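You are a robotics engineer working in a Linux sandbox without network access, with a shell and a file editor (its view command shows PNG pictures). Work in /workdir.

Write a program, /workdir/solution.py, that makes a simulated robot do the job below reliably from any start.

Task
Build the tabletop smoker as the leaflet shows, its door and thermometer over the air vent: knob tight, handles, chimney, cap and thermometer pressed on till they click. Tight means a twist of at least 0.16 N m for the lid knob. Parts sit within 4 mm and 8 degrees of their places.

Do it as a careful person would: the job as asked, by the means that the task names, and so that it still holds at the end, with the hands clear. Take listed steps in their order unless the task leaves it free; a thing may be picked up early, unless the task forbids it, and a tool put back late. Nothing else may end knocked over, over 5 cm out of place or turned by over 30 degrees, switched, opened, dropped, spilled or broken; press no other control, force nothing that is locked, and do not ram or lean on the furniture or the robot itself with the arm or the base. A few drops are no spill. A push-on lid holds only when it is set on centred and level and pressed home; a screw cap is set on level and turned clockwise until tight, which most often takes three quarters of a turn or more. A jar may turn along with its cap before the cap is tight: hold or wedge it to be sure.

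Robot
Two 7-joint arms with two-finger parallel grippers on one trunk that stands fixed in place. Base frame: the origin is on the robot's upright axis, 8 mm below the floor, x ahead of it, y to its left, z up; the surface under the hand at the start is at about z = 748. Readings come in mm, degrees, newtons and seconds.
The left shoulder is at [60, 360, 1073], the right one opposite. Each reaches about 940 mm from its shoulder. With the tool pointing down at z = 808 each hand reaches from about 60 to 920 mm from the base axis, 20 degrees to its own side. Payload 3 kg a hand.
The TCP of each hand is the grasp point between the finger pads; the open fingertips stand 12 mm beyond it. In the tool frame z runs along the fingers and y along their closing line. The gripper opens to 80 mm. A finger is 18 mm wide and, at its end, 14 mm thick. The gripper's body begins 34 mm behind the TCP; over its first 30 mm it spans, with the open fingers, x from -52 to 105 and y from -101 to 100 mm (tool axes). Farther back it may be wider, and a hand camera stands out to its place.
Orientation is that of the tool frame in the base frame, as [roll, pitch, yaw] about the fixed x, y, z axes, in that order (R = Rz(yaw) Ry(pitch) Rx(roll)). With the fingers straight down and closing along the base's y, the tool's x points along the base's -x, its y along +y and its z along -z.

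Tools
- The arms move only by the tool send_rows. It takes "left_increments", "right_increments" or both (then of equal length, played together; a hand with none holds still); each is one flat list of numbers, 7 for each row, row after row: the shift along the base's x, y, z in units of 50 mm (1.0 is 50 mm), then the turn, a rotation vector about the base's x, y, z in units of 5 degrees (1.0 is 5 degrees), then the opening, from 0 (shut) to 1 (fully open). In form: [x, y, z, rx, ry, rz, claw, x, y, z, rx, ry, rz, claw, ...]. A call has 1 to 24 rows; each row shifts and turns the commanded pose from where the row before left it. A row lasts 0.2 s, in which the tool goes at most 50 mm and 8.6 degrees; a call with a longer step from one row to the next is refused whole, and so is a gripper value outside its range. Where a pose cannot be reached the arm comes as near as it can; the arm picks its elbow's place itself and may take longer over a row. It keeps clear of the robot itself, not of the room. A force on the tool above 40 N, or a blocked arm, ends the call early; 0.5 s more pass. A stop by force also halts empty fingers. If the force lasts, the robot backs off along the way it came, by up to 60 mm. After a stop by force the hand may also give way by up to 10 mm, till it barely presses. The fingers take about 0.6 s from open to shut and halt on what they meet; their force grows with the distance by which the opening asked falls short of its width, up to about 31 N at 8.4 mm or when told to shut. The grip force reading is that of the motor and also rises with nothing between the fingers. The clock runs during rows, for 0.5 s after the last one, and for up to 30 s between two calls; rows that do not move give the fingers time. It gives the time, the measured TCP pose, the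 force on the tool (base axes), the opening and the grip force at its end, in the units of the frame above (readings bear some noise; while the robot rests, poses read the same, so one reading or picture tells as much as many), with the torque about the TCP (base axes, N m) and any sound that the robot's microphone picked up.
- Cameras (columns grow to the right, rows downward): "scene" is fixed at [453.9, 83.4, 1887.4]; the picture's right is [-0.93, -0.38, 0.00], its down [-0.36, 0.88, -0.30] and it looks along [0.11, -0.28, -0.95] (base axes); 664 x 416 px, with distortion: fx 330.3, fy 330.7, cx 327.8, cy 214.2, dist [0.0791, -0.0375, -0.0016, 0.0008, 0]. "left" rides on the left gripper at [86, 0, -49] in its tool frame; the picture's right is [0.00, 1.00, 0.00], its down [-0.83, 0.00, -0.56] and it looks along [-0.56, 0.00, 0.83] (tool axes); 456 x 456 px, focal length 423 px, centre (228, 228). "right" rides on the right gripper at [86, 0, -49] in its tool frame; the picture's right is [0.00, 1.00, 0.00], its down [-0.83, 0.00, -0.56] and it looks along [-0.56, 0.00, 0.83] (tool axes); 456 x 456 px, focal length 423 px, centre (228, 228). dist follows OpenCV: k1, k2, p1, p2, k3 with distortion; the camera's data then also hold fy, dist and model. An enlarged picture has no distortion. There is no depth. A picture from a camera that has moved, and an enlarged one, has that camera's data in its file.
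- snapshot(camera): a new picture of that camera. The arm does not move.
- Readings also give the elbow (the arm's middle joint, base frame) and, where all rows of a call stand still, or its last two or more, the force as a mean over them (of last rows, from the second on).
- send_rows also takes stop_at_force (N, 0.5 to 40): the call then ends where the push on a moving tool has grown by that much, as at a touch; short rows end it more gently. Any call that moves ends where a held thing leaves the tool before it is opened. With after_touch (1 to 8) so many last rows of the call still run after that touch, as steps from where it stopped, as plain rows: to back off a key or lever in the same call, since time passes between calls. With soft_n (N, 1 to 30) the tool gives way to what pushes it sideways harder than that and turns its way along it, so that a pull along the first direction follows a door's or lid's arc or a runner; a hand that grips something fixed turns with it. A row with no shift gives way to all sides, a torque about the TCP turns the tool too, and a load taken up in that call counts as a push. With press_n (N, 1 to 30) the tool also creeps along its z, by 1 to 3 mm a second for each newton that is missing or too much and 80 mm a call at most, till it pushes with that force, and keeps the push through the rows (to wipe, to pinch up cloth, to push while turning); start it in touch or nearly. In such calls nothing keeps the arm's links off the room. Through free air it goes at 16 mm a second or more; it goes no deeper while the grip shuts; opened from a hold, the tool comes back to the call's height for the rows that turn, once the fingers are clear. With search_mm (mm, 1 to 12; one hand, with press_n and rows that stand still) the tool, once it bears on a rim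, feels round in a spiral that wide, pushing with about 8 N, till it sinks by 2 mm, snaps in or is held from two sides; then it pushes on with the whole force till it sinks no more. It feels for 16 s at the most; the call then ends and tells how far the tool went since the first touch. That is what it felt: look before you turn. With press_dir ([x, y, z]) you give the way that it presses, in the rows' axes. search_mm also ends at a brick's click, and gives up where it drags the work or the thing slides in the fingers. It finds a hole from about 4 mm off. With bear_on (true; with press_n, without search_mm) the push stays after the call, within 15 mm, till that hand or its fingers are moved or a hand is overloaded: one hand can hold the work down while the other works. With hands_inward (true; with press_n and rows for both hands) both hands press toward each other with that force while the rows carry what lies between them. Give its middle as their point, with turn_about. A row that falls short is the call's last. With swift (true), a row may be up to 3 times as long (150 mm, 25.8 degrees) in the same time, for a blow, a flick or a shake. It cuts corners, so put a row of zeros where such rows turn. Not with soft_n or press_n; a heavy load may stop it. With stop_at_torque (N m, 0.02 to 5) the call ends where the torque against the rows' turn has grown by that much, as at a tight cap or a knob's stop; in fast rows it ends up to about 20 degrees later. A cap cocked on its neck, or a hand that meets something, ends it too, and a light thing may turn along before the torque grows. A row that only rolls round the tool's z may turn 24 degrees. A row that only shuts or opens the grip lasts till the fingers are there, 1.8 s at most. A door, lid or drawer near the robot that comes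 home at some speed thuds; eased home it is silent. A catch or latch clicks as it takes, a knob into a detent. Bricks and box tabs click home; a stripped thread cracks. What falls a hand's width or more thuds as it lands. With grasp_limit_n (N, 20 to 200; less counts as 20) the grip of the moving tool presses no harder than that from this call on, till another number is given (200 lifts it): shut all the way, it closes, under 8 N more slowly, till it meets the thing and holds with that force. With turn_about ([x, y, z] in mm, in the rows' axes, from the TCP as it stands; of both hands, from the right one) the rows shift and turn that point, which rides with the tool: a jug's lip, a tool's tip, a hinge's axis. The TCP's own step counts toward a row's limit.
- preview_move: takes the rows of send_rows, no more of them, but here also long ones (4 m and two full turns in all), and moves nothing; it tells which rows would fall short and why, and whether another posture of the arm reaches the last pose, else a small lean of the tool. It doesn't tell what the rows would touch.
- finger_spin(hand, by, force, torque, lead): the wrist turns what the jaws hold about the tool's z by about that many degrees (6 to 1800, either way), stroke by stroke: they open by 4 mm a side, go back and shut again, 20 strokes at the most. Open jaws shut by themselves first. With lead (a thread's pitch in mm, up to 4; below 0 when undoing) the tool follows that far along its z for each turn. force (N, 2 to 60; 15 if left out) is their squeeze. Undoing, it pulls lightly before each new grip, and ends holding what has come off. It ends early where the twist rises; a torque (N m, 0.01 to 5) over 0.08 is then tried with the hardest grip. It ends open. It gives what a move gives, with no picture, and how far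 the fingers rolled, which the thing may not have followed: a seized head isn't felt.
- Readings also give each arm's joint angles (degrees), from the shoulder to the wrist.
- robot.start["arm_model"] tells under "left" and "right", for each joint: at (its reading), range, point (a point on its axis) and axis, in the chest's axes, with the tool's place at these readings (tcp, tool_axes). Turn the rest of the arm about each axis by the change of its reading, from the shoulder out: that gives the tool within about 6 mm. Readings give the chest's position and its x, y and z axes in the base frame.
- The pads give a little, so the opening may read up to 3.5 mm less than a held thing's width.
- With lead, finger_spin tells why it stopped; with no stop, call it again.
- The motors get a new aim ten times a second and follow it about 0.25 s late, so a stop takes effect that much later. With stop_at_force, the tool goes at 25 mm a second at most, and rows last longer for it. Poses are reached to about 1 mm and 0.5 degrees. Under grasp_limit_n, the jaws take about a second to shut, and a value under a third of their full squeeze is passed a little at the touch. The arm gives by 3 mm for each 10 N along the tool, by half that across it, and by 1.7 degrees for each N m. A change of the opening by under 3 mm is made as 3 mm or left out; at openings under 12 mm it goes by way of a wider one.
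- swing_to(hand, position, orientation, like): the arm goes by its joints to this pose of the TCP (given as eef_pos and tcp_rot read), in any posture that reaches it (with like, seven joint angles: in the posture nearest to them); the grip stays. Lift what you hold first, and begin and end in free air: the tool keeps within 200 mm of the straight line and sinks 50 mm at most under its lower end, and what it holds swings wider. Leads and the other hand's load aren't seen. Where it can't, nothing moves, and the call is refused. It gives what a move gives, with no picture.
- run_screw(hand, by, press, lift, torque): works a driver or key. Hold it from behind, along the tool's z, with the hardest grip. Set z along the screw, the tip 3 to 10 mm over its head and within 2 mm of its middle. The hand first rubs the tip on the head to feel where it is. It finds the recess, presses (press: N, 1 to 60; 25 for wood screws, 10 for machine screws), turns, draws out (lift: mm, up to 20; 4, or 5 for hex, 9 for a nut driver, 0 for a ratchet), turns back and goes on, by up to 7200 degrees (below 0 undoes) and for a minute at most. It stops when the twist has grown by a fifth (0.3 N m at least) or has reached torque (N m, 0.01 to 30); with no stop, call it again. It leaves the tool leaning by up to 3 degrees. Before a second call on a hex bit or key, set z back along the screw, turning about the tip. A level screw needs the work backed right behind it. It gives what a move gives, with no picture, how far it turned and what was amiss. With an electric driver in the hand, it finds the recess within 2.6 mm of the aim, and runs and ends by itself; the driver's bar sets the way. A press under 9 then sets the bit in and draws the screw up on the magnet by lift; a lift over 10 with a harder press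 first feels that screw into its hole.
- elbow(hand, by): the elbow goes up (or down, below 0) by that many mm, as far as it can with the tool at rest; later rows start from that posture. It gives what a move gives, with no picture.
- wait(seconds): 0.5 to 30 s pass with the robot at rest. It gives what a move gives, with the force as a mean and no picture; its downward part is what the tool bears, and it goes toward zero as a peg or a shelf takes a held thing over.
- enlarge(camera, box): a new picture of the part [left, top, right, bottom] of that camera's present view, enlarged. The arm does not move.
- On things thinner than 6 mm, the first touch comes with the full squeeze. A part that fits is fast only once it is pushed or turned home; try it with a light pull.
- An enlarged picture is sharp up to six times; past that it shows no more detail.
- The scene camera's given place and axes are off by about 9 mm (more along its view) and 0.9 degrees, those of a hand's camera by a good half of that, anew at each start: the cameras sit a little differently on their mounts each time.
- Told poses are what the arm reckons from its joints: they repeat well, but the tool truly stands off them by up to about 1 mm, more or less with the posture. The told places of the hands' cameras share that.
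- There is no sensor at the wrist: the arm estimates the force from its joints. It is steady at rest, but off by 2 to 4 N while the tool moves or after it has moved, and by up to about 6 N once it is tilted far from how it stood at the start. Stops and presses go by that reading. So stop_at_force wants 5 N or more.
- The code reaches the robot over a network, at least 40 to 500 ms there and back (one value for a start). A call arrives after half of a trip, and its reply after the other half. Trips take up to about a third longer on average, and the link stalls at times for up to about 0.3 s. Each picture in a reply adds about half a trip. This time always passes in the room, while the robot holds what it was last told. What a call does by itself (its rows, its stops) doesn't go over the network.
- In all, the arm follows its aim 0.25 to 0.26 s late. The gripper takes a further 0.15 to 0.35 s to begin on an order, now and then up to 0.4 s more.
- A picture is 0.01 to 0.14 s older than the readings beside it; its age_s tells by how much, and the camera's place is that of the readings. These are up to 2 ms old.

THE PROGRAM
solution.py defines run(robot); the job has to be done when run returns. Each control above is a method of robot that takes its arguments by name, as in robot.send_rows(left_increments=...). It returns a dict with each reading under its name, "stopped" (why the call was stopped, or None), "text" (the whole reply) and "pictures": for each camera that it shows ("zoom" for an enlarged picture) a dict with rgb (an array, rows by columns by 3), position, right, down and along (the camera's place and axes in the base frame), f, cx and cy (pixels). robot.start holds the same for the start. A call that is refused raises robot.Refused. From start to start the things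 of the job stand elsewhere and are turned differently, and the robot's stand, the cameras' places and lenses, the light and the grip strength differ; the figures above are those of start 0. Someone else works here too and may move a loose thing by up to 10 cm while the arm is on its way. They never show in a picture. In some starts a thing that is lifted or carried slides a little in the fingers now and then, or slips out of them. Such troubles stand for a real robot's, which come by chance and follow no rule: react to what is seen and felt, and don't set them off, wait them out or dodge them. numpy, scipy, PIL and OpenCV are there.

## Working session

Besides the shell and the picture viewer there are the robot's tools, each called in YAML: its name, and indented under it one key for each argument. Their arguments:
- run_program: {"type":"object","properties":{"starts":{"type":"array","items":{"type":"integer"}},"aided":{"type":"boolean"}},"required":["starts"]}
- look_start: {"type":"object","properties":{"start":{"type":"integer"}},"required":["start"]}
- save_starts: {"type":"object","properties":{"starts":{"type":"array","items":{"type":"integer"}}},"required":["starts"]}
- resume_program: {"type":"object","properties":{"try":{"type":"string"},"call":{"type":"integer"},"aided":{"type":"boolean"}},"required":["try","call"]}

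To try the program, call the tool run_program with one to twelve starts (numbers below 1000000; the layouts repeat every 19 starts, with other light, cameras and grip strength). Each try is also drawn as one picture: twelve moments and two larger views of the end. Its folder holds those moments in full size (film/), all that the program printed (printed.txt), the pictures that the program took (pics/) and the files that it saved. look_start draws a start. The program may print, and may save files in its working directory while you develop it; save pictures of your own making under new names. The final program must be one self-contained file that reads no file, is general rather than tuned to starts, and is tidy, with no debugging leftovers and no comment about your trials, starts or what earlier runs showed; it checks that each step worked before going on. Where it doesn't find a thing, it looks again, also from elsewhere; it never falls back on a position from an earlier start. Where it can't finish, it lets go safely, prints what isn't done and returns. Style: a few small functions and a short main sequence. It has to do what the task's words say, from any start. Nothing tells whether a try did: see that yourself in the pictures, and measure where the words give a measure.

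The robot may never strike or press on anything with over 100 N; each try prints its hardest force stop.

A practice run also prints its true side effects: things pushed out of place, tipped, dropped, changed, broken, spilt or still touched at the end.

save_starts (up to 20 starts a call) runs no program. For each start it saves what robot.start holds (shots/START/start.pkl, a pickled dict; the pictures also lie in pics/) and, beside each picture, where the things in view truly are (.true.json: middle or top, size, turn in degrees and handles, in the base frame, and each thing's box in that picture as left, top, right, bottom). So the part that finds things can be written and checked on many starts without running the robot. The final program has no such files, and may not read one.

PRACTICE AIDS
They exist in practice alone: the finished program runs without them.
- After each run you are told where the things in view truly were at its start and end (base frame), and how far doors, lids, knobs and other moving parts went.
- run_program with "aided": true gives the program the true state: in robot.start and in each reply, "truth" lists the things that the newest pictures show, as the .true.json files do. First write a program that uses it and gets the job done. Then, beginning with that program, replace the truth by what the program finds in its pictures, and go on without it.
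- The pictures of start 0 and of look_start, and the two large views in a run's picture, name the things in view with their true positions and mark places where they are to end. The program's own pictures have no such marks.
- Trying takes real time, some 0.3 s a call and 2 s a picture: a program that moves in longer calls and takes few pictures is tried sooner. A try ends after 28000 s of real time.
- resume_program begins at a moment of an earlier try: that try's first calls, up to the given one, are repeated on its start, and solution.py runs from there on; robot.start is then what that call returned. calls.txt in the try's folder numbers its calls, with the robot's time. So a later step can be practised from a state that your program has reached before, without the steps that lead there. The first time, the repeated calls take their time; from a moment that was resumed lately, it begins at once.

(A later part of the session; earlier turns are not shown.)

```bash
cd /workdir && wc -l src/*.py && cat src/a_geometry.py && cat src/b_shapes.py
```

```text
  208 src/a_geometry.py
   75 src/b_shapes.py
  290 src/c_vision.py
  169 src/d_arm.py
   70 src/e_parts.py
  239 src/f_bench.py
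  277 src/g_steps.py
 1328 total
"""Builds the tabletop smoker.

Every part is a wire model that is fitted to the edges in the hand cameras' pictures. The same
models give the clearances for grasps and paths. Units are mm, degrees and newtons. A part's frame
has its origin in the middle of its foot, x from its front to its back and z up.
"""
import contextlib
import copy
import functools
import itertools
from dataclasses import dataclass, replace

import cv2
import numpy as np
from numpy.linalg import inv, norm
from scipy.optimize import least_squares
from scipy.spatial.distance import cdist
from scipy.spatial.transform import Rotation


class Trouble(Exception):
    """A step did not work out; 'about' names the thing whose place is in doubt."""

    def __init__(self, text, about=None):
        super().__init__(text)
        self.about = about


# ---------------------------------------------------------------- frames and solids

def frame(x=0, y=0, z=0, roll=0, pitch=0, yaw=0):
    pose = np.eye(4)
    pose[:3, :3] = Rotation.from_euler("xyz", [roll, pitch, yaw], degrees=True).as_matrix()
    pose[:3, 3] = x, y, z
    return pose


def apply(pose, points):
    return points @ pose[:3, :3].T + pose[:3, 3]


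def about(centre, motion):
    """A motion that is given in another frame, in the base frame."""
    return centre @ motion @ inv(centre)


def turn_of(pose):
    return Rotation.from_matrix(pose[:3, :3]).as_rotvec(degrees=True)


def yaw_of(pose):
    return np.degrees(np.arctan2(pose[1, 0] - pose[0, 1], pose[0, 0] + pose[1, 1]))


def wrap(angle, period=360):
    return (angle + period / 2) % period - period / 2


def line(start, end, spacing):
    """Rows of a point and the direction of the edge there."""
    span = np.subtract(end, start)
    count = max(1, round(norm(span) / spacing))
    points = start + np.outer((np.arange(count) + 0.5) / count, span)
    return np.c_[points, np.tile(span / norm(span), (count, 1))]


def circle(radius, z, spacing):
    angle = np.linspace(0, 2 * np.pi, max(4, round(2 * np.pi * radius / spacing)), endpoint=False)
    cos, sin = np.cos(angle), np.sin(angle)
    return np.c_[radius * cos, radius * sin, z + 0 * cos, -sin, cos, 0 * cos]


class Box:
    """A block between two bounds on each axis; a single number means as far to either side."""

    def __init__(self, *bounds, at=np.eye(4), drawn=True):
        self.low, self.high = np.transpose([(-b, b) if np.isscalar(b) else b for b in bounds]) * 1.0
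        self.at, self.back, self.drawn = at, inv(at), drawn

    def edges(self, spacing, eye=None):
        corners = np.array(list(itertools.product(*zip(self.low, self.high))))
        return np.vstack([line(a, b, spacing) for a, b in itertools.combinations(corners, 2)
                          if (a != b).sum() == 1])

    def distance(self, points):
        beyond = np.maximum(self.low - points, points - self.high)
        return norm(np.maximum(beyond, 0), axis=1) + np.minimum(beyond.max(1), 0)

    def hides(self, points, eye):
        bounds = np.array([self.low + SKIN, self.high - SKIN])[:, None]
        along = (bounds - points) / (eye - points + 1e-9)
        return np.maximum(along.min(0).max(1), 0) < np.minimum(along.max(0).min(1), 1)


class Tube:
    """A cone's frustum between two (radius, z) rims, hollow if its wall is thin."""

    def __init__(self, low, high, wall=np.inf, at=np.eye(4), drawn=True):
        self.rims, self.wall = np.array([low, high], float), wall
        self.slope = (high[0] - low[0]) / (high[1] - low[1])
        self.at, self.back, self.drawn = at, inv(at), drawn

    def outside(self, points):
        radius = np.interp(points[..., 2], self.rims[:, 1], self.rims[:, 0])
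        return np.hypot(points[..., 0], points[..., 1]) - radius

    def edges(self, spacing, eye=None):
        """The rims and, seen from an eye, the two outlines."""
        found = [circle(r - w, z, spacing) for r, z in self.rims for w in (0, self.wall) if r > w]
        if eye is not None:
            cosine = (self.rims[0, 0] + self.slope * (eye[2] - self.rims[0, 1])) / norm(eye[:2])
            for side in (-1, 1) if abs(cosine) < 1 else ():
                angle = np.arctan2(eye[1], eye[0]) + side * np.arccos(cosine)
                ends = [(r * np.cos(angle), r * np.sin(angle), z) for r, z in self.rims]
                found.append(line(*ends, spacing))
        return np.vstack(found)

    def distance(self, points):
        out = self.outside(points)
        across = np.maximum(out, -self.wall - out) / np.hypot(1, self.slope)
        along = np.maximum(self.rims[0, 1] - points[:, 2], points[:, 2] - self.rims[1, 1])
        return np.hypot(across.clip(0), along.clip(0)) + np.minimum(np.maximum(across, along), 0)

    def hides(self, points, eye):
        ray = eye - points + 1e-9
        ends = (self.rims[:, 1:] + [[SKIN], [-SKIN]] - points[:, 2]) / ray[:, 2]
        first, last = np.sort(ends, axis=0).clip(0, 1)
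        speed = (ray[:, :2] ** 2).sum(1)
        nearest = -(points[:, :2] * ray[:, :2]).sum(1) / speed
        miss = norm(points[:, :2] + nearest[:, None] * ray[:, :2], axis=1)
        flare = self.slope * ray[:, 2]
        deepest = nearest + flare * miss / np.sqrt(speed * np.maximum(speed - flare ** 2, 1e-9))
        out = self.outside(points + np.array([first, last, deepest.clip(first, last)])[..., None] * ray)
        return (first < last) & (out.min(0) < -SKIN) & (out.max(0) > SKIN - self.wall)


SKIN = 0.05  # an edge on a solid's surface is not hidden by so thin a layer of it


def lathe(*profile, **options):
    return [Tube(low, high, **options) for low, high in zip(profile, profile[1:]) if high[1] > low[1]]


class Shape:
    """Solids that make up a rigid thing."""

    def __init__(self, *solids):
        self.solids = solids
        self.wire = np.vstack([apply(s.at, s.edges(4)[:, :3]) for s in solids])
        self.bounds = Box(*zip(self.wire.min(0), self.wire.max(0)))
        self.middle = (self.bounds.low + self.bounds.high) / 2
        self.radius = norm(self.wire - self.middle, axis=1).max()

    @functools.cache
    def drawing(self, marks):
        """The same shape, drawn by the marks that tell its turn or else by its round rest."""
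        solids = self.solids_at(np.eye(4))
        for solid in solids:
            solid.drawn &= marks == (isinstance(solid, Box) or norm(solid.at[:2, 2:] * [100, 1]) > 5)
        return Shape(*solids)

    def solids_at(self, pose):
        solids = [copy.copy(solid) for solid in self.solids]
        for solid in solids:
            solid.at, solid.back = pose @ solid.at, inv(pose @ solid.at)
        return solids


@dataclass(eq=False)
class Body:
    """A shape somewhere in the base frame."""
    shape: Shape
    pose: np.ndarray

    @property
    def middle(self):
        return apply(self.pose, self.shape.middle)

    def edges(self, spacing, eye):
        found = []
        for solid in (s for s in self.shape.solids if s.drawn):
            pose = self.pose @ solid.at
            edges = solid.edges(spacing, apply(inv(pose), eye))
            found.append(np.c_[apply(pose, edges[:, :3]), edges[:, 3:] @ pose[:3, :3].T])
        return np.vstack(found)

    def hides(self, points, eye):
        points, eye = apply(inv(self.pose), points), apply(inv(self.pose), eye)
        hidden = self.shape.bounds.hides(points, eye)
        if hidden.any():
            hidden[hidden] = np.any([s.hides(apply(s.back, points[hidden]), apply(s.back, eye))
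                                     for s in self.shape.solids], axis=0)
        return hidden

    def distance(self, other, limit):
        """How near the other body's edges come to this one, if nearer than the limit."""
        points = apply(inv(self.pose) @ other.pose, other.shape.wire)
        points = points[self.shape.bounds.distance(points) < limit]
        if not len(points):
            return limit
        return min(s.distance(apply(s.back, points)).min() for s in self.shape.solids)


def clearance(movers, obstacles, limit):
    for a, b in itertools.product(movers, obstacles):
        if norm(a.middle - b.middle) < a.shape.radius + b.shape.radius + limit:
            limit = min(limit, a.distance(b, limit), b.distance(a, limit))
    return limit


# ---------------------------------------------------------------- the parts' shapes

def around(*angles):
    return [frame(yaw=angle) for angle in angles]


def front_patch(radius, angle, low, high):
    """The outline of a plate or window that reaches so far to either side of a round wall's front."""
    skin = (-radius - 0.1, -radius)
    return ([Box(skin, 0.1, (low, high), at=at) for at in around(-angle, angle)]
            + [Box(skin, radius * np.radians(angle) / 3, (z, z + 0.1), at=at)
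               for at in around(-angle / 1.5, 0, angle / 1.5) for z in (low, high)])


BOWL = Shape(
    Tube((64, 37), (66, 40), drawn=False), *lathe((66, 40), (90, 65), (90, 100), wall=3),
    Tube((55, 40), (55, 48), wall=3),
    *(Tube((4, 0), (4, 0.3), at=at @ frame(-91, 0, 81, pitch=-90)) for at in around(-10.8, -3.6, 3.6, 10.8)),
    *front_patch(91, 15.7, 68, 93),
    *(Tube((4, 8), (4, 50), at=at @ frame(92, pitch=-18)) for at in around(0, 120, 240)))
BASKET = Shape(
    Tube((50, 0), (50, 42), wall=3), Tube((47, 0), (47, 22), wall=26, drawn=False),
    Tube((47, 0), (47, 3), drawn=False))
CHUNK = Shape(*lathe((18.3, 0), (18.3, 35.5), (17, 36)))
BARREL = Shape(
    Tube((90, 12), (90, 132), wall=3), Tube((85.5, 0), (85.5, 18), wall=3), *front_patch(86.6, 14.6, 33.5, 63.5),
    *(Box(x, sorted((side * y, side * 34.4)), (22.4, 70.3)) for side in (1, -1)
      for x, y in (((-102.6, -86), 31.2), ((-102.6, -100.6), 25))),
    Box((-102.6, -86), 34.4, (22.4, 24)),
    *(Box(15.9, y, (94.5, 105.8), at=at) for at in around(0, 180) for y in ((89, 110.5), (115.6, 119))),
    *(Box((inner, 87), 6, (z - 3, z), at=at) for at in around(*range(30, 360, 60)) for inner, z in ((78, 112), (68, 67))))
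DOOR = Shape(Box(1.5, 29.6, (0, 50)), Box(4, 11.5, (50, 67.5)))
HANDLE = Shape(Box(12, 2, (0, 13)), Box(34.2, 7.2, (13.8, 30.2)))
PAN = Shape(
    Tube((57, 0), (57, 3)), Tube((59, 3), (65, 29), wall=2, drawn=False), Tube((75, 30), (75, 31), wall=12),
    *lathe((4, 3), (4, 50), (9, 50), (9, 63)))
GRATE = Shape(
    Tube((83.6, 0.9), (83.6, 2.1), wall=2.4), Box(2, 17, (3, 26)),
    *(Tube((1.2, -half), (1.2, half), at=frame(x, 0, 1.5, roll=90))
      for x in 13.7 * np.arange(-5, 6) for half in [np.sqrt(81 ** 2 - x ** 2)]))
LID = Shape(
    *lathe((85.5, 0), (85.5, 8), (91, 8), (91, 11), (90, 11), (86, 35), (68, 56), (3, 56), (3, 70)),
    Tube((10.5, 56), (10.5, 68), wall=2, at=frame(45)), Tube((9, 56), (9, 60), at=frame(45), drawn=False),
    Tube((7.7, 56), (7.7, 68), wall=3, at=frame(-46)), Tube((6, 56), (6, 60), at=frame(-46), drawn=False))
KNOB = Shape(*lathe((8, 0), (8, 15.5), (11, 15.5), (15, 20), (15, 30.5), (11, 34)))
CHIMNEY = Shape(Tube((13.7, 0), (13.7, 60), wall=1.8))
CAP = Shape(*lathe((10.5, 0), (10.5, 10.5), (19, 10.5), (19, 19.5), (2, 28)))
THERMOMETER = Shape(*lathe((0.8, 0), (2, 4), (2, 40), (18, 40), (18, 52)))
STAND = Shape(Box(35, 125, (0, 10)), Box(11, (95, 117), (10, 46)),
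              *(Box(x, (-120, -54), (10, 22)) for x in ((-5.5, -2), (2, 5.5))))
REST = Shape(Box(40, 45, (0, 7)),
             *(Box(17, (y - 6, y + 6), (7, 20)) for y in (-25, 25)))
LEAFLET = Shape(Box(1, 210, (0, 297), at=frame(pitch=30)))
TABLE = Shape(Box((0, 1200), 1100, (-60, -0.5), drawn=False))


@functools.cache
def finger_shape(opening):
    """Both fingers in the tool's frame: pads, their carriers and the links to the gripper's body."""
    solids = []
    for at in (np.diag([1, side, 1, 1]) @ frame(y=opening / 2) for side in (1, -1)):
        solids += [Box((8.8, 9), y, (-6, 9.6), at=at) for y in ((0, 9.4), (9.4, 14.3))]
        solids += [Box(8.9, (0, 14.3), (-6, 9.5), at=at, drawn=False), Box(5.5, (0, 14.3), (9, 12), at=at, drawn=False),
                   Box(8.9, (-6, 0), (-20, 0), at=at @ frame(0, 14.3, -6, roll=34), drawn=False),
                   Box(11, (12, 26), (-34, -23), at=at, drawn=False)]
    return Shape(*solids)


WRIST = Shape(
    Box(15, 102, (-50, -34)), Box(23, 102, (-100, -50)), Box((-52, -33), 16, (-82, -43)),
    Box(12, 12, (-36, 0), at=frame(86, 0, -49, pitch=-34)), Box((20, 85), 6, (-100, -60)), Tube((50, -260), (50, -100)),
    Box(75, 75, (-150, -115)))
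FOREARM = Shape(Tube((70, -150), (70, 300), at=frame(pitch=-90)))
```

```bash
cd /workdir && cat src/c_vision.py && cat src/d_arm.py
```

```text
# ---------------------------------------------------------------- seeing

def camera_pose(picture):
    pose = frame(*picture["position"])
    pose[:3, :3] = Rotation.from_matrix(np.transpose([picture[k] for k in ("right", "down", "along")])).as_matrix()
    return pose


class Shot:
    """A hand camera's picture, kept as its edges."""

    def __init__(self, picture, lens, opening):
        self.lens, self.focal = lens, picture["f"]
        self.centre = np.array([picture["cx"], picture["cy"]]) - 0.5
        self.told = camera_pose(picture)
        self.fingers = Body(finger_shape(round(opening, 1)), self.told @ inv(lens.mount))
        self.blockers = [self.fingers]
        self.rgb = np.ascontiguousarray(picture["rgb"], np.uint8)
        self.size = np.array(self.rgb.shape[1::-1])
        smooth = cv2.GaussianBlur(np.float32(self.rgb), (0, 0), 0.8)
        light = np.sqrt(cv2.GaussianBlur(smooth, (0, 0), 6) + 10)
        dx, dy = cv2.Scharr(smooth, -1, 1, 0) / light, cv2.Scharr(smooth, -1, 0, 1) / light
        self.tensor = np.dstack([(dx * dx).sum(2), (dx * dy).sum(2), (dy * dy).sum(2)])
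        self.tensor /= np.median(self.tensor[..., 0] + self.tensor[..., 2]) + 1e-6
        self.maps = {}

    @property
    def pose(self):
        return self.told @ self.lens.error

    def project(self, points):
        local = apply(inv(self.pose), points)
        return local[..., :2] / np.maximum(local[..., 2:], 1) * self.focal + self.centre

    def shows(self, pixels, margin=3):
        return ((pixels > margin) & (pixels < self.size - 1 - margin)).all(-1)

    def pixel_size(self, body):
        return norm(body.middle - self.pose[:3, 3]) / self.focal

    def closeness(self, body):
        """By how much a near body's edges may stray by more pixels than a far one's."""
        return np.clip(0.6 / self.pixel_size(body), 1, 2)

    def outline(self, body, others=()):
        """The body's edge points in view, and their normals in the picture."""
        eye, pixel = self.pose[:3, 3], self.pixel_size(body)
        if not self.shows(self.project(body.middle), -1.5 * body.shape.radius / pixel):
            return np.zeros((0, 3)), np.zeros((0, 2))
        edges = body.edges(max(3 * pixel, body.shape.radius / 50), eye)
        edges = edges[self.shows(self.project(edges[:, :3]))]
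        for blocker in {body, *self.blockers, *others}:
            edges = edges[~blocker.hides(edges[:, :3], eye)]
        pixels = self.project(edges[:, :3])
        along = self.project(edges[:, :3] + 0.1 * edges[:, 3:]) - pixels
        normals = along[:, ::-1] * [1, -1] / (norm(along, axis=1, keepdims=True) + 1e-9)
        apart = np.unique(np.round(pixels / 1.5) @ [1, 4096], return_index=True)[1]
        return edges[apart, :3], normals[apart]

    def nearest_edges(self, points, normals, reach):
        """Where the picture has an edge across each normal, within so many pixels, and how clear it is."""
        steps = np.arange(-reach - 1, reach + 1.1, 0.5)
        pixels = self.project(points)
        probes = np.float32(pixels[:, None] + steps[:, None] * normals[:, None])
        slope, clear = edge_strength(cv2.remap(self.tensor, probes, None, cv2.INTER_CUBIC), normals[:, None])
        before, here, after = slope[:, :-2], slope[:, 1:-1], slope[:, 2:]
        clear = clear[:, 1:-1] * ((here >= before) & (here > after))
        offset = steps[1:-1] + 0.25 * (after - before) / np.maximum(2 * here - before - after, 1e-6)
        best = np.arange(len(points)), (clear * np.exp(-(steps[1:-1] / reach) ** 2)).argmax(1)
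        return pixels + offset[best].clip(-reach - 1, reach + 1)[:, None] * normals, clear[best]

    def edge_maps(self, blur):
        """For 12 directions: by how many per cent better than its surroundings a pixel fits an edge near by."""
        if blur not in self.maps:
            disc = cv2.getStructuringElement(cv2.MORPH_ELLIPSE, (2 * blur + 1,) * 2)
            maps = []
            for angle in np.arange(12) * np.pi / 12:
                near = cv2.dilate(edge_strength(self.tensor, np.float32([np.cos(angle), np.sin(angle)]))[1], disc)
                maps.append(cv2.GaussianBlur(near, (0, 0), 0.3 + blur / 2) - cv2.blur(near, (41, 41)))
            self.maps[blur] = np.pad(np.int8(np.multiply(maps, 100)), ((0, 0), (1, 1), (1, 1)))
        return self.maps[blur]


def edge_strength(tensor, normal):
    """The slope across an edge with this normal, and from 0 to 1 how clearly there is one."""
    x, y = normal[..., 0], normal[..., 1]
    across = tensor[..., 0] * x * x + 2 * tensor[..., 1] * x * y + tensor[..., 2] * y * y
    along = tensor[..., 0] + tensor[..., 2] - across
    clear = (across - 4 * along).clip(0)
    return np.sqrt(across.clip(0)), clear / (clear + 6)


@dataclass
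class Lens:
    """A camera's told place on its tool, and how it truly sits off that."""
    mount: np.ndarray
    error: np.ndarray


def grid(step, *spans):
    """Shifts that fill a box about zero."""
    axes = [step * np.arange(-(span // step), span // step + 1) for span in (*spans, 0)[:3]]
    return np.stack(np.meshgrid(*axes), -1).reshape(-1, 3)


def scan(body, shots, shifts, others=(), blur=1, count=150):
    """Tries the body at these shifts from its pose. Gives the best score and the body there."""
    total, seen = np.zeros(len(shifts)), count / 3
    for shot in shots:
        points, normals = shot.outline(body, others)
        some = np.random.default_rng(0).permutation(len(points))[:count]
        direction = np.round(np.arctan2(normals[some, 1], normals[some, 0]) * 12 / np.pi).astype(int) % 12
        x, y, z = (np.float32(apply(inv(shot.pose), points[some]).T[:, None])
                   + np.float32(shifts @ shot.pose[:3, :3]).T[..., None])
        column, row = (np.int32(v * shot.focal / z + middle + 1.5).clip(0, size + 1)
                       for v, middle, size in zip((x, y), np.float32(shot.centre), shot.size))
        if len(some):
            total += shot.edge_maps(round(blur * shot.closeness(body)))[direction, row, column].sum(1) / 100
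        seen += len(some)
    return total.max() / seen, Body(body.shape, frame(*shifts[total.argmax()]) @ body.pose)


def ranked(scored):
    return sorted(scored, key=lambda entry: -entry[0])


def score(body, shots, others=(), count=300):
    return scan(body, shots, np.zeros((1, 3)), others, count=count)[0]


def turned_to_fit(body, shots, others, span=180):
    """The round body, turned about its axis to where the most of its marks fit."""
    marks = body.shape.drawing(True)
    angle = max(range(-span, span + 1, 2), key=lambda yaw: score(
        Body(marks, body.pose @ frame(yaw=yaw)), shots, others, count=30000) - min(abs(yaw), 10) / 30000)
    return Body(body.shape, body.pose @ frame(yaw=angle))


def brownness(body, shots):
    """The share of the body's picture that is about as brown as the table."""
    brown = [False]
    for shot in shots:
        pixels = shot.project(body.middle + 0.7 * (apply(body.pose, body.shape.wire) - body.middle))
        column, row = np.int32(pixels[shot.shows(pixels)]).T
        red, _, blue = shot.rgb[row, column].T + 5.0
        brown.extend(red > 1.35 * blue)
    return np.mean(brown)


def match(starts, shots, shifts, slack, others, centre=None, tries=3):
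    """Fits the most promising of some bodies to the shots. Gives scores and bodies, the best first."""
    found = [body for _, body in ranked(scan(body, shots, shifts, others) for body in starts)[:tries]]
    for body in found:
        fit(body, shots, slack, others, centre)
    return ranked((score(body, shots, others), body) for body in found)


def search(shape, poses, span, shots, slack, others):
    """Looks for the shape within a span of each pose."""
    rough = ranked(scan(Body(shape, pose), shots, grid(4, span, span), others, blur=3, count=90) for pose in poses)
    finer = ranked(scan(body, shots, grid(2, 14, 14), others, blur=2, count=90) for _, body in rough[:60])
    return match([body for _, body in finer[:12]], shots, grid(1, 4, 4), slack, others, tries=12)


# By how much the x, y, z, roll, pitch and yaw of a thing are expected to be off.
STANDING = [3, 3, 0.3, 0.1, 0.1, 8]
LEANING = [3, 3, 1, 3, 3, 8]
HELD = [2, 0.5, 2, 1, 3, 1]
SHIFTED = [1, 1, 1, 0.01, 0.01, 0.01]


def adjust(sightings, place, slack):
    """Finds the numbers for place() that lay each (shot, body, others) on the picture's edges.

    slack tells how far each number is expected to lie from zero.
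    """
    def misses(trial):
        place(trial * slack)
        return np.concatenate([((shot.project(apply(body.pose, points)) - found) * normals).sum(1)
                               for shot, body, points, normals, found in matches])

    amounts, unit = np.zeros(len(slack)), np.eye(len(slack))
    for reach in (4, 3, 2, 1.5):
        matches, weights = [], []
        for shot, body, others in sightings:
            points, normals = shot.outline(body, others)
            if len(points):
                pixels = reach * shot.closeness(body)
                found, clear = shot.nearest_edges(points, normals, pixels)
                matches.append((shot, body, apply(inv(body.pose), points), normals * 2 / pixels, found))
                weights.extend(clear * min(1, np.sqrt(200 / len(points))))
        if not matches:
            break
        miss, step = misses(amounts), 0 * amounts
        slopes = np.transpose([(misses(amounts + 1e-6 * way) - miss) / 1e-6 for way in unit])
        for _ in range(8):
            trusted = slopes.T * (weights / (1 + (miss + slopes @ step) ** 2)) ** 2
            step = -np.linalg.solve(trusted @ slopes + unit, trusted @ miss + amounts)
        amounts += step
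        place(amounts * slack)
    return amounts * slack


def fit(body, shots, slack, others, centre=None):
    """Moves the body onto its edges, by shifts and turns in the centre's frame (by default upright at its foot)."""
    pose, centre = body.pose, frame(*body.pose[:3, 3]) if centre is None else centre

    def place(amounts):
        body.pose = about(centre, frame(*amounts)) @ pose

    adjust([(shot, body, others) for shot in shots], place, slack)


def crossing(first, second, pixels):
    """Where the rays through paired pixels of two shots meet, and by how much they miss."""
    a, b = (np.c_[(p - shot.centre) / shot.focal, np.ones(len(p))] @ shot.pose[:3, :3].T
            for shot, p in zip((first, second), pixels))
    base, across = second.pose[:3, 3] - first.pose[:3, 3], np.cross(a, b)
    depth = (np.cross(base, b) * across).sum(1) / (across ** 2).sum(1)
    return first.pose[:3, 3] + depth[:, None] * a, across @ base / norm(across, axis=1)


def common_spots(shots, table):
    """Pairs of shots with the pixels of spots on or over the table that both show."""
    sift = cv2.SIFT_create(1500, contrastThreshold=0.01, enable_precise_upscale=True)
    spots, pairs = {}, []
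    for shot in shots:
        grey = np.uint8(16 * np.sqrt(np.float32(cv2.cvtColor(shot.rgb, cv2.COLOR_RGB2GRAY))))
        keys, looks = sift.detectAndCompute(grey, None)
        if len(keys) > 1:
            spots[shot] = np.array([key.pt for key in keys]), np.sqrt(looks / looks.sum(1, keepdims=True))
    for a, b in itertools.combinations(spots, 2):
        twins = np.array([(best.queryIdx, best.trainIdx)
                          for best, second in cv2.BFMatcher().knnMatch(spots[a][1], spots[b][1], k=2)
                          if best.distance < 0.75 * second.distance], int).reshape(-1, 2)
        pixels = np.array([spots[a][0][twins[:, 0]], spots[b][0][twins[:, 1]]])
        points, miss = crossing(a, b, pixels)
        good = (abs(miss) < 35) & (abs(points[:, 2] - table - 40) < 100)
        if good.sum() >= 6:
            pairs.append((a, b, pixels[:, good]))
    return pairs


def centre_on_fingers(shots):
    """Shifts the lens of these shots to the place from which the fingers look as they do."""
    shifts = []
    for shot in shots:
        seen = scan(shot.fingers, [shot], grid(0.8, 18, 18, 18), blur=2)[1]
        shifts.append((shot.fingers.middle - seen.middle) @ shot.pose[:3, :3])
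    shots[0].lens.error = frame(*np.median(shifts, axis=0))


def align_lenses(shots, lenses, table):
    """Corrects the lenses till the shots agree with each other. Gives the table's height."""
    for lens in lenses:
        centre_on_fingers([shot for shot in shots if shot.lens is lens])
    pairs, rough = common_spots(shots, table), [lens.error for lens in lenses]

    def misses(amounts):
        for lens, error, own in zip(lenses, rough, amounts.reshape(-1, 6)):
            lens.error = error @ frame(*own * LENS_SLACK)
        return np.concatenate([amounts] + [miss * min(1, np.sqrt(30 / len(miss)))
                                               for miss in (crossing(*pair)[1] for pair in pairs)])

    amounts = np.zeros(6 * len(lenses))
    for scale in (8, 2, 0.7):
        amounts = least_squares(misses, amounts, loss="cauchy", f_scale=scale).x
    misses(amounts)
    points, miss = (np.concatenate(part) for part in zip(*(crossing(*pair) for pair in pairs)))
    heights = points[(abs(miss) < 1.5) & (abs(points[:, 2] - table) < 35), 2]
    return heights[np.exp(-((heights - heights[:, None]) / 2) ** 2).sum(1).argmax()]


LENS_SLACK = np.array([0.7, 0.7, 0.7, 0.6, 0.6, 0.6])


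def fit_lenses(shots, lenses, bodies, table):
    """Fits the lenses, the table's height and the bodies' places together. Gives the height."""
    errors, poses = [lens.error for lens in lenses], [body.pose for body in bodies]

    def place(amounts):
        for lens, error, own in zip(lenses, errors, amounts[1:13].reshape(-1, 6)):
            lens.error = error @ frame(*own)
        for body, pose, (x, y, yaw) in zip(bodies, poses, amounts[13:].reshape(-1, 3)):
            body.pose = pose @ frame(x, y, amounts[0], yaw=yaw)

    sightings = [(shot, body, bodies) for shot in shots for body in (shot.fingers, *bodies)]
    return table + adjust(sightings, place, [5] + [2, 2, 2, 0.3, 0.3, 0.3] * 2 + [3, 3, 3] * len(bodies))[0]


# ---------------------------------------------------------------- moving

DOWN = frame(pitch=180)
DOWNWARD = [0, 0, -1]
NEAREST, FARTHEST = 232, 717  # from the shoulder to the wrist
MOST_SPIN = 148  # of the hand, either way from the middle of its range


def tool_pose(position, yaw, tilt=0):
    """Fingers down, and leaning by the tilt away from the camera, which looks along the yaw."""
    return frame(*position, pitch=-tilt, yaw=yaw) @ DOWN


def heading(tool):
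    return yaw_of(tool @ DOWN)


def raised(pose, height):
    return frame(z=height) @ pose


class Arm:
    """One arm with its latest readings."""

    def __init__(self, robot, name):
        self.robot, self.name, self.side = robot, name, 1 if name == "left" else -1
        self.shoulder = np.array([60, 360 * self.side, 1073])
        self.clicks, self.camera = 0, robot.start["pictures"][name]
        self.note(robot.start)
        self.opening = min(self.width, 80)
        self.lens = Lens(inv(self.pose) @ camera_pose(self.camera), np.eye(4))
        self.home = tool_pose([390, 590 * self.side, 1200], 35 * self.side)

    def note(self, reply):
        self.pose = frame(*reply[self.name + "_eef_pos"], *reply[self.name + "_tcp_rot"])
        self.width, self.joints = reply[self.name + "_width"], reply[self.name + "_joint angles"]
        self.push = reply[self.name + "_ft_force"][2]
        sounds = " ".join(line for line in reply["text"].splitlines() if line.startswith("heard"))
        self.clicks += sounds.count("snap") - sounds.count("pop")
        return reply["stopped"]

    def shoot(self, body=None):
        """Takes a picture, enlarged around a body if there is room for that."""
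        self.note(self.robot.wait(seconds=0.5))
        if body:
            centre = np.array([self.camera["cx"], self.camera["cy"]])
            x, y, z = apply(inv(self.pose @ self.lens.mount @ self.lens.error), body.middle)
            half = max(40, (body.shape.radius + 25) * self.camera["f"] / z)
            if half < 0.85 * centre.min():
                middle = (centre + np.array([x, y]) * self.camera["f"] / z).clip(half, 2 * centre - half)
                reply = self.robot.enlarge(camera=self.name, box=np.r_[middle - half, middle + half].round().tolist())
                return Shot(reply["pictures"]["zoom"], self.lens, self.width)
        return Shot(self.robot.snapshot(camera=self.name)["pictures"][self.name], self.lens, self.width)

    def send(self, steps, **options):
        """Plays steps of a shift and a turn each. Gives why they were stopped, if they were."""
        rows = [[*step[:3] / 50, *step[3:] / 5, self.opening / 80] for step in steps]
        for first in range(0, len(rows), 24):
            increments = {self.name + "_increments": np.ravel(rows[first:first + 24]).tolist()}
            stopped = self.note(self.robot.send_rows(**increments, **options))
            if stopped:
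                return stopped
        return None

    def follow(self, *poses, pace=45, **options):
        """Goes through the poses, at most by the pace in a row."""
        steps = []
        for before, after in zip((self.pose, *poses), poses):
            step = np.r_[after[:3, 3] - before[:3, 3], turn_of(after @ inv(before))]
            count = int(max(norm(step[:3]) / pace, norm(step[3:]) / 8.4)) + 1
            steps += [step / count] * count
        return self.send(steps, **options)

    def move(self, *poses, **options):
        stopped = self.follow(*poses, **options)
        if stopped:
            raise Trouble(f"the {self.name} hand was stopped: {stopped}")

    def aim(self, pose):
        """Takes out what is left of the way to a pose near by."""
        for _ in range(3):
            if norm(self.pose[:3, 3] - pose[:3, 3]) < 0.4 and norm(turn_of(inv(self.pose) @ pose)) < 0.4:
                break
            self.move(pose, pace=10)

    def stay(self, rows, **options):
        return self.send(np.zeros((rows, 6)), **options)

    def jaws(self, opening):
        if opening != self.opening:
            self.opening = opening
            self.stay(3)

    def wrist(self, pose):
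        """From the shoulder to the middle of the wrist."""
        axis = pose[:3, 2]
        flange = pose[:3, 3] - 207 * axis - self.shoulder
        outward = flange * [1, 1, 0]
        outward -= (outward @ axis) * axis
        return flange - 88 * outward / norm(outward)

    def polar(self, pose):
        """Radius, bearing, height, spin and lean of a pose, seen from the shoulder."""
        x, y, z = pose[:3, 3] - self.shoulder
        bearing, yaw = np.degrees(np.arctan2(y, x)), heading(pose)
        lean = turn_of(frame(yaw=-yaw) @ pose @ DOWN)
        return np.r_[np.hypot(x, y), bearing, z, wrap(yaw - bearing + 45 * self.side), lean]

    def from_polar(self, polar):
        """That pose, or the nearest to it within reach."""
        radius, bearing, z, spin = polar[:4]
        pose = frame(*self.shoulder, yaw=bearing) @ frame(radius, 0, z, yaw=spin - 45 * self.side)
        pose[:3, :3] = pose[:3, :3] @ Rotation.from_rotvec(polar[4:], degrees=True).as_matrix() @ DOWN[:3, :3]
        wrist = self.wrist(pose)
        out = norm(wrist[:2])
        allowed = np.clip(out, *np.sqrt((np.square([NEAREST, FARTHEST]) - wrist[2] ** 2).clip(0)))
        pose[:2, 3] += wrist[:2] * (allowed / out - 1)
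        return pose

    def strain(self, pose):
        """How awkward a pose is for the arm: infinite if out of reach."""
        stretch, spin = norm(self.wrist(pose)), abs(self.polar(pose)[3])
        if not NEAREST < stretch < FARTHEST or spin > MOST_SPIN:
            return np.inf
        return max(0, stretch - 690, 270 - stretch) / 4 + (spin / 90) ** 2

    def bodies(self, pose, opening):
        """The fingers, the hand and the forearm at a pose."""
        wrist = self.wrist(pose)
        forearm = frame(*self.shoulder + wrist, yaw=np.degrees(np.arctan2(wrist[1], wrist[0])))
        return [Body(finger_shape(round(opening)), pose), Body(WRIST, pose), Body(FOREARM, forearm)]

    def shadow(self, pose):
        """Points along the whole arm at a pose, as seen from above."""
        corners = np.array([self.shoulder, self.shoulder + self.wrist(pose), pose[:3, 3] - 207 * pose[:3, 2], pose[:3, 3]])
        return np.linspace(corners[:-1, :2], corners[1:, :2], 12).reshape(-1, 2)

    def leg(self, start, end):
        change = abs(end - start)
        count = int(max(norm(change[:3] * [1, 12, 1]) / 40,
                        (abs((end - start)[[1, 3]].sum()) + norm(change[4:])) / 8)) + 1
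        return [self.from_polar(polar) for polar in np.linspace(start, end, count + 1)]

    def travel(self, goal, obstacles, load=None):
        """Goes up, across and down to the goal, no higher than is needed to clear everything."""
        def is_clear(pose):
            carried = [Body(load.shape, pose @ load.pose)] if load else []
            return clearance(self.bodies(pose, max(self.width, self.opening)) + carried, obstacles, 25) >= 25

        start, end = self.polar(self.pose), self.polar(goal)
        for height in np.arange(max(start[2], end[2]), max(start[2], end[2], 130) + 25, 25):
            over = [np.r_[polar[:2], height, polar[3:]] for polar in (start, end)]
            if all(is_clear(pose) for pose in self.leg(*over)):
                break
        corners = [start, *over, end]
        poses = [pose for a, b in zip(corners, corners[1:]) for pose in self.leg(a, b)[1:]]
        self.move(*poses, pace=30 if load else 48)

    def park(self, obstacles):
        """Leaves the table to the other arm and straightens the elbow."""
        if norm(self.pose[:3, 3] - self.home[:3, 3]) > 20:
            self.travel(self.home, obstacles)
        if abs(self.joints[2]) > 20:
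            orientation = Rotation.from_matrix(self.home[:3, :3]).as_euler("xyz", degrees=True)
            with contextlib.suppress(self.robot.Refused):
                self.note(self.robot.swing_to(hand=self.name, position=self.home[:3, 3].tolist(),
                                              orientation=orientation.tolist(), like=[-35, -29, 0, 128, 0, 80, 0]))
```

```bash
cd /workdir && cat src/e_parts.py && cat src/f_bench.py
```

```text
# ---------------------------------------------------------------- the leaflet

@dataclass(eq=False)
class Grip:
    """Where the middle of the pads goes on a part; they close along that frame's y."""
    at: np.ndarray
    width: float
    opening: float  # to take it
    release: float  # to let go of it
    cost: float = 0


@dataclass(eq=False)
class Part:
    name: str
    shape: Shape
    host: str  # the part that takes it
    seat: np.ndarray  # its place in the host's frame
    depth: float  # of its way in, from the seat's mouth
    symmetry: int  # the turn after which it is the same again
    grips: list
    fastening: str = "loose"

    @property
    def headroom(self):
        """The height over its seat at which it is clear of its host."""
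        return SHAPES[self.host].bounds.high[2] - self.seat[2, 3] + 12


ROUND = 15


def centre_grips(z, width):
    return [Grip(frame(x, 0, z), width, width + 16, width + 12, cost=4 * abs(x)) for x in (0, -4, 4)]


HANDLE_GRIPS = [Grip(frame(side * x, 0, z), 16, 28, 20, cost)
                for side in (1, -1) for x, z, cost in ((27, 27, 0), (31, 26, 1), (30, 29.5, 4))]
PARTS = [
    Part("basket", BASKET, "bowl", frame(z=40), 8, ROUND, [Grip(frame(0, 48.5, 36), 3, 22, 18)]),
    Part("chunk", CHUNK, "basket", frame(z=3), 20, ROUND, [Grip(frame(z=32), 36.5, 52, 44)]),
    Part("barrel", BARREL, "bowl", frame(z=88), 12, 360,
         [Grip(at @ frame(0, 88.5, 123), 3, 20, 18) for at in around(*range(0, 360, 10))]),
    Part("door", DOOR, "barrel", frame(-97, 0, 24), 47, 180,
         [Grip(frame(-5, 0, z), 24, 38, 32, cost) for z, cost in ((62, 0), (66, 3))]),
    Part("left handle", HANDLE, "barrel", frame(0, 113, 92.5), 13, 180, HANDLE_GRIPS, "push"),
    Part("right handle", HANDLE, "barrel", frame(0, -113, 92.5), 13, 180, HANDLE_GRIPS, "push"),
    Part("pan", PAN, "barrel", frame(z=39), 45, ROUND,
         [Grip(frame(z=z), 18, 36, 30, cost) for z, cost in ((61, 0), (65, 5))]),
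    Part("grate", GRATE, "barrel", frame(z=112), 20, 180,
         [Grip(frame(z=18, yaw=90), 4, 22, 18), Grip(frame(z=19), 34, 48, 44, cost=6)]),
    Part("lid", LID, "barrel", frame(z=124), 8, 360,
         [Grip(at @ frame(z=70), 6, 22, 18) for at in around(*range(0, 180, 15))]),
    Part("knob", KNOB, "lid", frame(z=56), 14, ROUND, centre_grips(25, 30), "screw"),
    Part("chimney", CHIMNEY, "lid", frame(45, 0, 56), 12, ROUND, centre_grips(49, 27.5), "press"),
    Part("cap", CAP, "chimney", frame(z=50), 10, ROUND, centre_grips(18, 38), "press"),
    Part("thermometer", THERMOMETER, "lid", frame(-46, 0, 28), 40, ROUND, centre_grips(48, 36), "press")]

# What there is to find at first: the shape, the turns to try for one that isn't round, and what it holds.
LAYOUT = {
    "barrel": (BARREL, None, {}), "bowl": (BOWL, None, {}), "lid": (LID, None, {}),
    "pan": (PAN, [0], {}), "grate": (GRATE, None, {}), "basket": (BASKET, [0], {}),
    "stand": (STAND, range(-56, 57, 8), {"thermometer": (0, 105, 10), "chimney": (0, 45, 10),
                                         "cap": (0, -12, 10), "door": (0, -88, 10)}),
    "rest": (REST, range(-90, 90, 15), {"left handle": (0, 25, 7), "right handle": (0, -25, 7)}),
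    "chunk": (CHUNK, [0], {}), "knob": (KNOB, [0], {})}
SHAPES = {"bowl": BOWL} | {part.name: part.shape for part in PARTS}
CLICKING = [part for part in PARTS if part.fastening in ("push", "press")]


# ---------------------------------------------------------------- knowing where things are

# The left hand's x, y, z, yaw and tilt for a look over the table; the right hand mirrors them.
SURVEY = [(400, 620, 1200, 10, -14), (420, 320, 1200, 0, -4), (450, 80, 1200, -10, -14), (700, 250, 1180, 80, -10),
          (480, 520, 1200, 90, -14), (640, 360, 1130, 0, -20), (720, 420, 1180, -90, -2), (620, 300, 1150, -180, -25)]
LOOKING = 44  # the opening at which a hand's camera sees both fingers whole
SURE = 0.2  # the score from which a thing counts as seen
TALLEST = 130  # of the loose things
ARMS_APART = 240


def cheapest(options, surcharge):
    """The best of (cost, option) pairs; the surcharge is only worked out where it can matter."""
    least, choice = np.inf, None
    for cost, option in sorted(options, key=lambda entry: entry[0]):
        if cost >= least:
            break
        cost += surcharge(option)
        if cost < least:
            least, choice = cost, option
    return choice


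class Bench:
    """The arms, and what is known of the things on the table."""

    def __init__(self, robot):
        self.arms = [Arm(robot, name) for name in ("left", "right")]
        self.table, self.things, self.carriers, self.arm = 740, {}, {}, self.arms[0]
        for name, (shape, _, riders) in LAYOUT.items():
            self.things[name] = Body(shape, np.eye(4))
            self.things |= {rider: Body(SHAPES[rider], frame(*at)) for rider, at in riders.items()}
            self.carriers |= dict.fromkeys(riders, name)
        self.lost = set(self.things)

    @property
    def clicks(self):
        return sum(arm.clicks for arm in self.arms)

    def partner(self, arm):
        return self.arms[arm is self.arms[0]]

    def others(self, *names):
        known = [body for name, body in self.things.items() if name not in (*names, *self.lost)]
        return known + [Body(TABLE, frame(z=self.table))]

    def skyline(self, *names):
        """What a travelling hand keeps clear of, also if something on the table has been moved."""
        return self.others(*names) + [Body(TABLE, frame(z=self.table + TALLEST))]

    def stack(self, name):
        """The thing and all that it carries."""
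        return [name] + [top for rider, carrier in self.carriers.items() if carrier == name for top in self.stack(rider)]

    def put(self, name, pose):
        motion = pose @ inv(self.things[name].pose)
        for moved in self.stack(name):
            self.things[moved].pose = motion @ self.things[moved].pose
            self.lost.discard(moved)

    def seat(self, part):
        return self.things[part.host].pose @ part.seat

    def is_seated(self, part):
        miss = inv(self.seat(part)) @ self.things[part.name].pose
        return norm(miss[:3, 3]) < 3.8 and (part.symmetry == ROUND or abs(wrap(yaw_of(miss), part.symmetry)) < 4)

    def use(self, arm):
        for other in self.arms:
            if other is not arm or abs(arm.joints[2]) > 40:
                other.park(self.skyline())
        self.arm = arm

    def overview(self, shift=0):
        shots = []
        for arm in self.arms:
            self.use(arm)
            arm.opening = LOOKING
            for x, y, z, yaw, tilt in SURVEY:
                arm.travel(tool_pose([x + shift, (y + shift) * arm.side, z], yaw * arm.side, tilt), self.skyline())
                shots.append(arm.shoot())
        return shots

    def survey(self):
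        shots, lenses = self.overview(), [arm.lens for arm in self.arms]
        self.table = align_lenses(shots, lenses, self.table)
        for name in LAYOUT:
            self.find(name, shots)
        self.table = fit_lenses(shots, lenses, self.others()[:-1], self.table)

    def is_free(self, body):
        """Whether the body stands apart from all that is known."""
        return all(norm((body.pose - other.pose)[:2, 3]) > 0.8 * sum(b.shape.bounds.high[:2].min() for b in (body, other))
                   for other in self.others()[:-1])

    def find(self, name, shots):
        """Looks for a standing thing all over the table."""
        (shape, turns, _), back = LAYOUT[name], inv(self.things[name].pose)
        whole = Shape(*(solid for body in map(self.things.get, self.stack(name))
                        for solid in body.shape.solids_at(back @ body.pose)))
        poses = [frame(x, y, self.table, yaw=yaw)
                 for x in range(350, 1000, 200) for y in range(-800, 700, 200) for yaw in turns or [0]]
        for mark, body in search(whole if turns else whole.drawing(False), poses, 104, shots, STANDING, self.others()):
            if mark > SURE and self.is_free(Body(shape, body.pose)) and (name != "knob" or brownness(body, shots) > 0.7):
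                self.put(name, (body if turns else turned_to_fit(Body(whole, body.pose), shots, self.others())).pose)
                return

    def is_gone(self, name, shots):
        body, others = self.things[name], self.others(name)
        in_view = sum(len(shot.outline(body, others)[0]) for shot in shots) > 150
        return in_view and scan(body, shots, grid(1, 4, 4), others)[0] < 0.7 * SURE

    def review(self, name):
        """Looks all around a thing and searches for whatever is not in its place any more."""
        if name not in self.lost:
            shots = [self.point(self.arm, name, heading(self.arm.pose) + 90, 400, -10).shoot() for _ in range(4)]
            for other in LAYOUT:
                if other not in (*self.carriers, *self.lost) and (other == name or self.is_gone(other, shots)):
                    self.lost.update(self.stack(other))
                    self.find(other, shots)
        if name in self.lost:
            self.find(next(other for other in LAYOUT if other not in self.carriers and name in self.stack(other)),
                      self.overview(shift=50))
        if name in self.lost:
            raise Trouble(f"the {name} is nowhere to be seen", name)

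    def point(self, arm, name, yaw, distance, tilt, period=360):
        """Gives the arm's camera a clear view of a thing, from about that side and distance."""
        body, partner = self.things[name], self.partner(arm)
        others = self.others(name) + partner.bodies(partner.pose, partner.width)[:2]
        points, options = apply(body.pose, body.shape.wire[::3]), []
        for turn, lean, farther in itertools.product(range(-180, 180, 15), (0, -10, 10, -25), (0, -50, 60, 130)):
            pose = tool_pose(body.middle, yaw + turn, tilt + lean)
            pose = pose @ frame(*-apply(arm.lens.mount, np.array([0, 0, distance + farther])))
            options.append((arm.strain(pose) + (wrap(turn, period) / 20) ** 2 + abs(lean) / 5 + abs(farther) / 30, pose))

        def hindrance(pose):
            if (cdist(arm.shadow(pose), partner.shadow(partner.pose)).min() < ARMS_APART
                    or clearance(arm.bodies(pose, 80), self.skyline(), 25) < 25):
                return np.inf
            eye = (pose @ arm.lens.mount)[:3, 3]
            return 20 * np.any([other.hides(points, eye) for other in others], axis=0).mean()

        pose = cheapest(options, hindrance)
        if pose is None:
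            raise Trouble(f"the {arm.name} hand finds no view of the {name}")
        arm.opening = 80
        arm.travel(pose, self.skyline())
        return arm

    def locate(self, name, shots, slack=STANDING):
        """Fits a thing anew near its known place."""
        body, others = self.things[name], self.others(name)
        leans = (0, -4, 4) if slack is LEANING else (0,)
        starts = [Body(body.shape, about(frame(*body.middle), frame(roll=roll, pitch=pitch)) @ body.pose)
                  for roll in leans for pitch in leans]
        mark, body = match(starts, shots, grid(0.6, 8, 8), slack, others)[0]
        if name in LAYOUT and not LAYOUT[name][1]:
            body = turned_to_fit(body, shots, others, span=16)
            fit(body, shots, slack, others)
        if min(mark / 1.3, score(body, shots[-1:], others)) < SURE / 2:
            raise Trouble(f"the {name} is not where it was expected", name)
        self.put(name, body.pose)

    def inspect(self, name, yaw, tilt=0):
        shot = self.point(self.arm, name, yaw, 310, tilt).shoot(self.things[name])
        self.locate(name, [shot])
        return shot

    def face(self, name):
        """Inspects a thing from the smoker's front."""
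        return self.inspect(name, yaw_of(self.things["bowl"].pose) - 15 * self.arm.side, 5)


# ---------------------------------------------------------------- choosing a grasp

BACK = frame(z=-35)  # from a grasp to where the open fingers are clear of the part


@dataclass
class Grasp:
    arm: Arm
    grip: Grip
    hold: np.ndarray  # the tool's pose in the part's frame
    turn: np.ndarray  # of the part in its seat


def holds(grip):
    """The tool's poses for a grip, each with its cost."""
    for flip, tilt in itertools.product((0, 180), range(-48, 49, 6)):
        yield grip.cost + abs(tilt) / 4, grip.at @ tool_pose([0, 0, 0], flip, tilt) @ frame(z=-3)


def risk(arm, pose, opening, width, body, obstacles):
    """The cost of how narrowly the hand gets to a body with open fingers, and up with shut ones."""
    empty = [arm.bodies(pose @ frame(z=-back), opening) for back in (0, 12, 35)]
    full = [arm.bodies(raised(pose, height), width) for height in (12, 30, 60)]
    fingers, hand = 4, 15
    for ways, near in ((empty, obstacles + [body]), (full, obstacles)):
        fingers = clearance([way[0] for way in ways], obstacles, fingers)
        hand = clearance([body for way in ways for body in way[1:]], near, hand) if fingers > 0.8 else 0
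        if hand < 2.5 or clearance([empty[0][0]], [body], 1) < 0.8:
            return np.inf
    return 8 / fingers + 60 / hand - 6


def is_blind(bench, part, camera):
    """Whether the host hides the part's foot, at the mouth of its seat, from a camera in the part's frame."""
    pose = raised(bench.seat(part), part.depth + 5)
    return bench.things[part.host].hides(pose[None, :3, 3], (pose @ camera)[:3, 3])[0]


def choose_grasp(bench, part):
    """The arm and grasp that best take the part from where it is to its seat."""
    others, options = bench.others(part.name), []

    def ends(arm, hold, pose, opening, width, lift):
        for turn in around(*range(0, 360, part.symmetry)):
            tool = pose @ turn @ hold
            strain = max(arm.strain(tool), arm.strain(raised(tool, lift)))
            if strain < np.inf:
                yield strain, turn, functools.cache(
                    functools.partial(risk, arm, tool, opening, width, Body(part.shape, pose), others))

    for arm, grip in itertools.product(bench.arms, part.grips):
        for cost, hold in holds(grip):
            takes = ends(arm, hold, bench.things[part.name].pose, grip.opening, grip.width, 35)
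            puts = ends(arm, hold, bench.seat(part), grip.release, grip.width, part.headroom)
            puts = [(strain + 12 * is_blind(bench, part, turn @ hold @ arm.lens.mount), turn, narrow)
                    for strain, turn, narrow in puts]
            options += [(cost + take[0] + put[0], (arm, grip, hold, take, put))
                        for take, put in itertools.product(takes, puts)]
    choice = cheapest(options, lambda option: option[3][2]() + option[4][2]())
    if choice is None:
        raise Trouble(f"no hand can bring the {part.name} to its seat")
    arm, grip, hold, take, put = choice
    return Grasp(arm, grip, take[1] @ hold, put[1] @ inv(take[1]))
```

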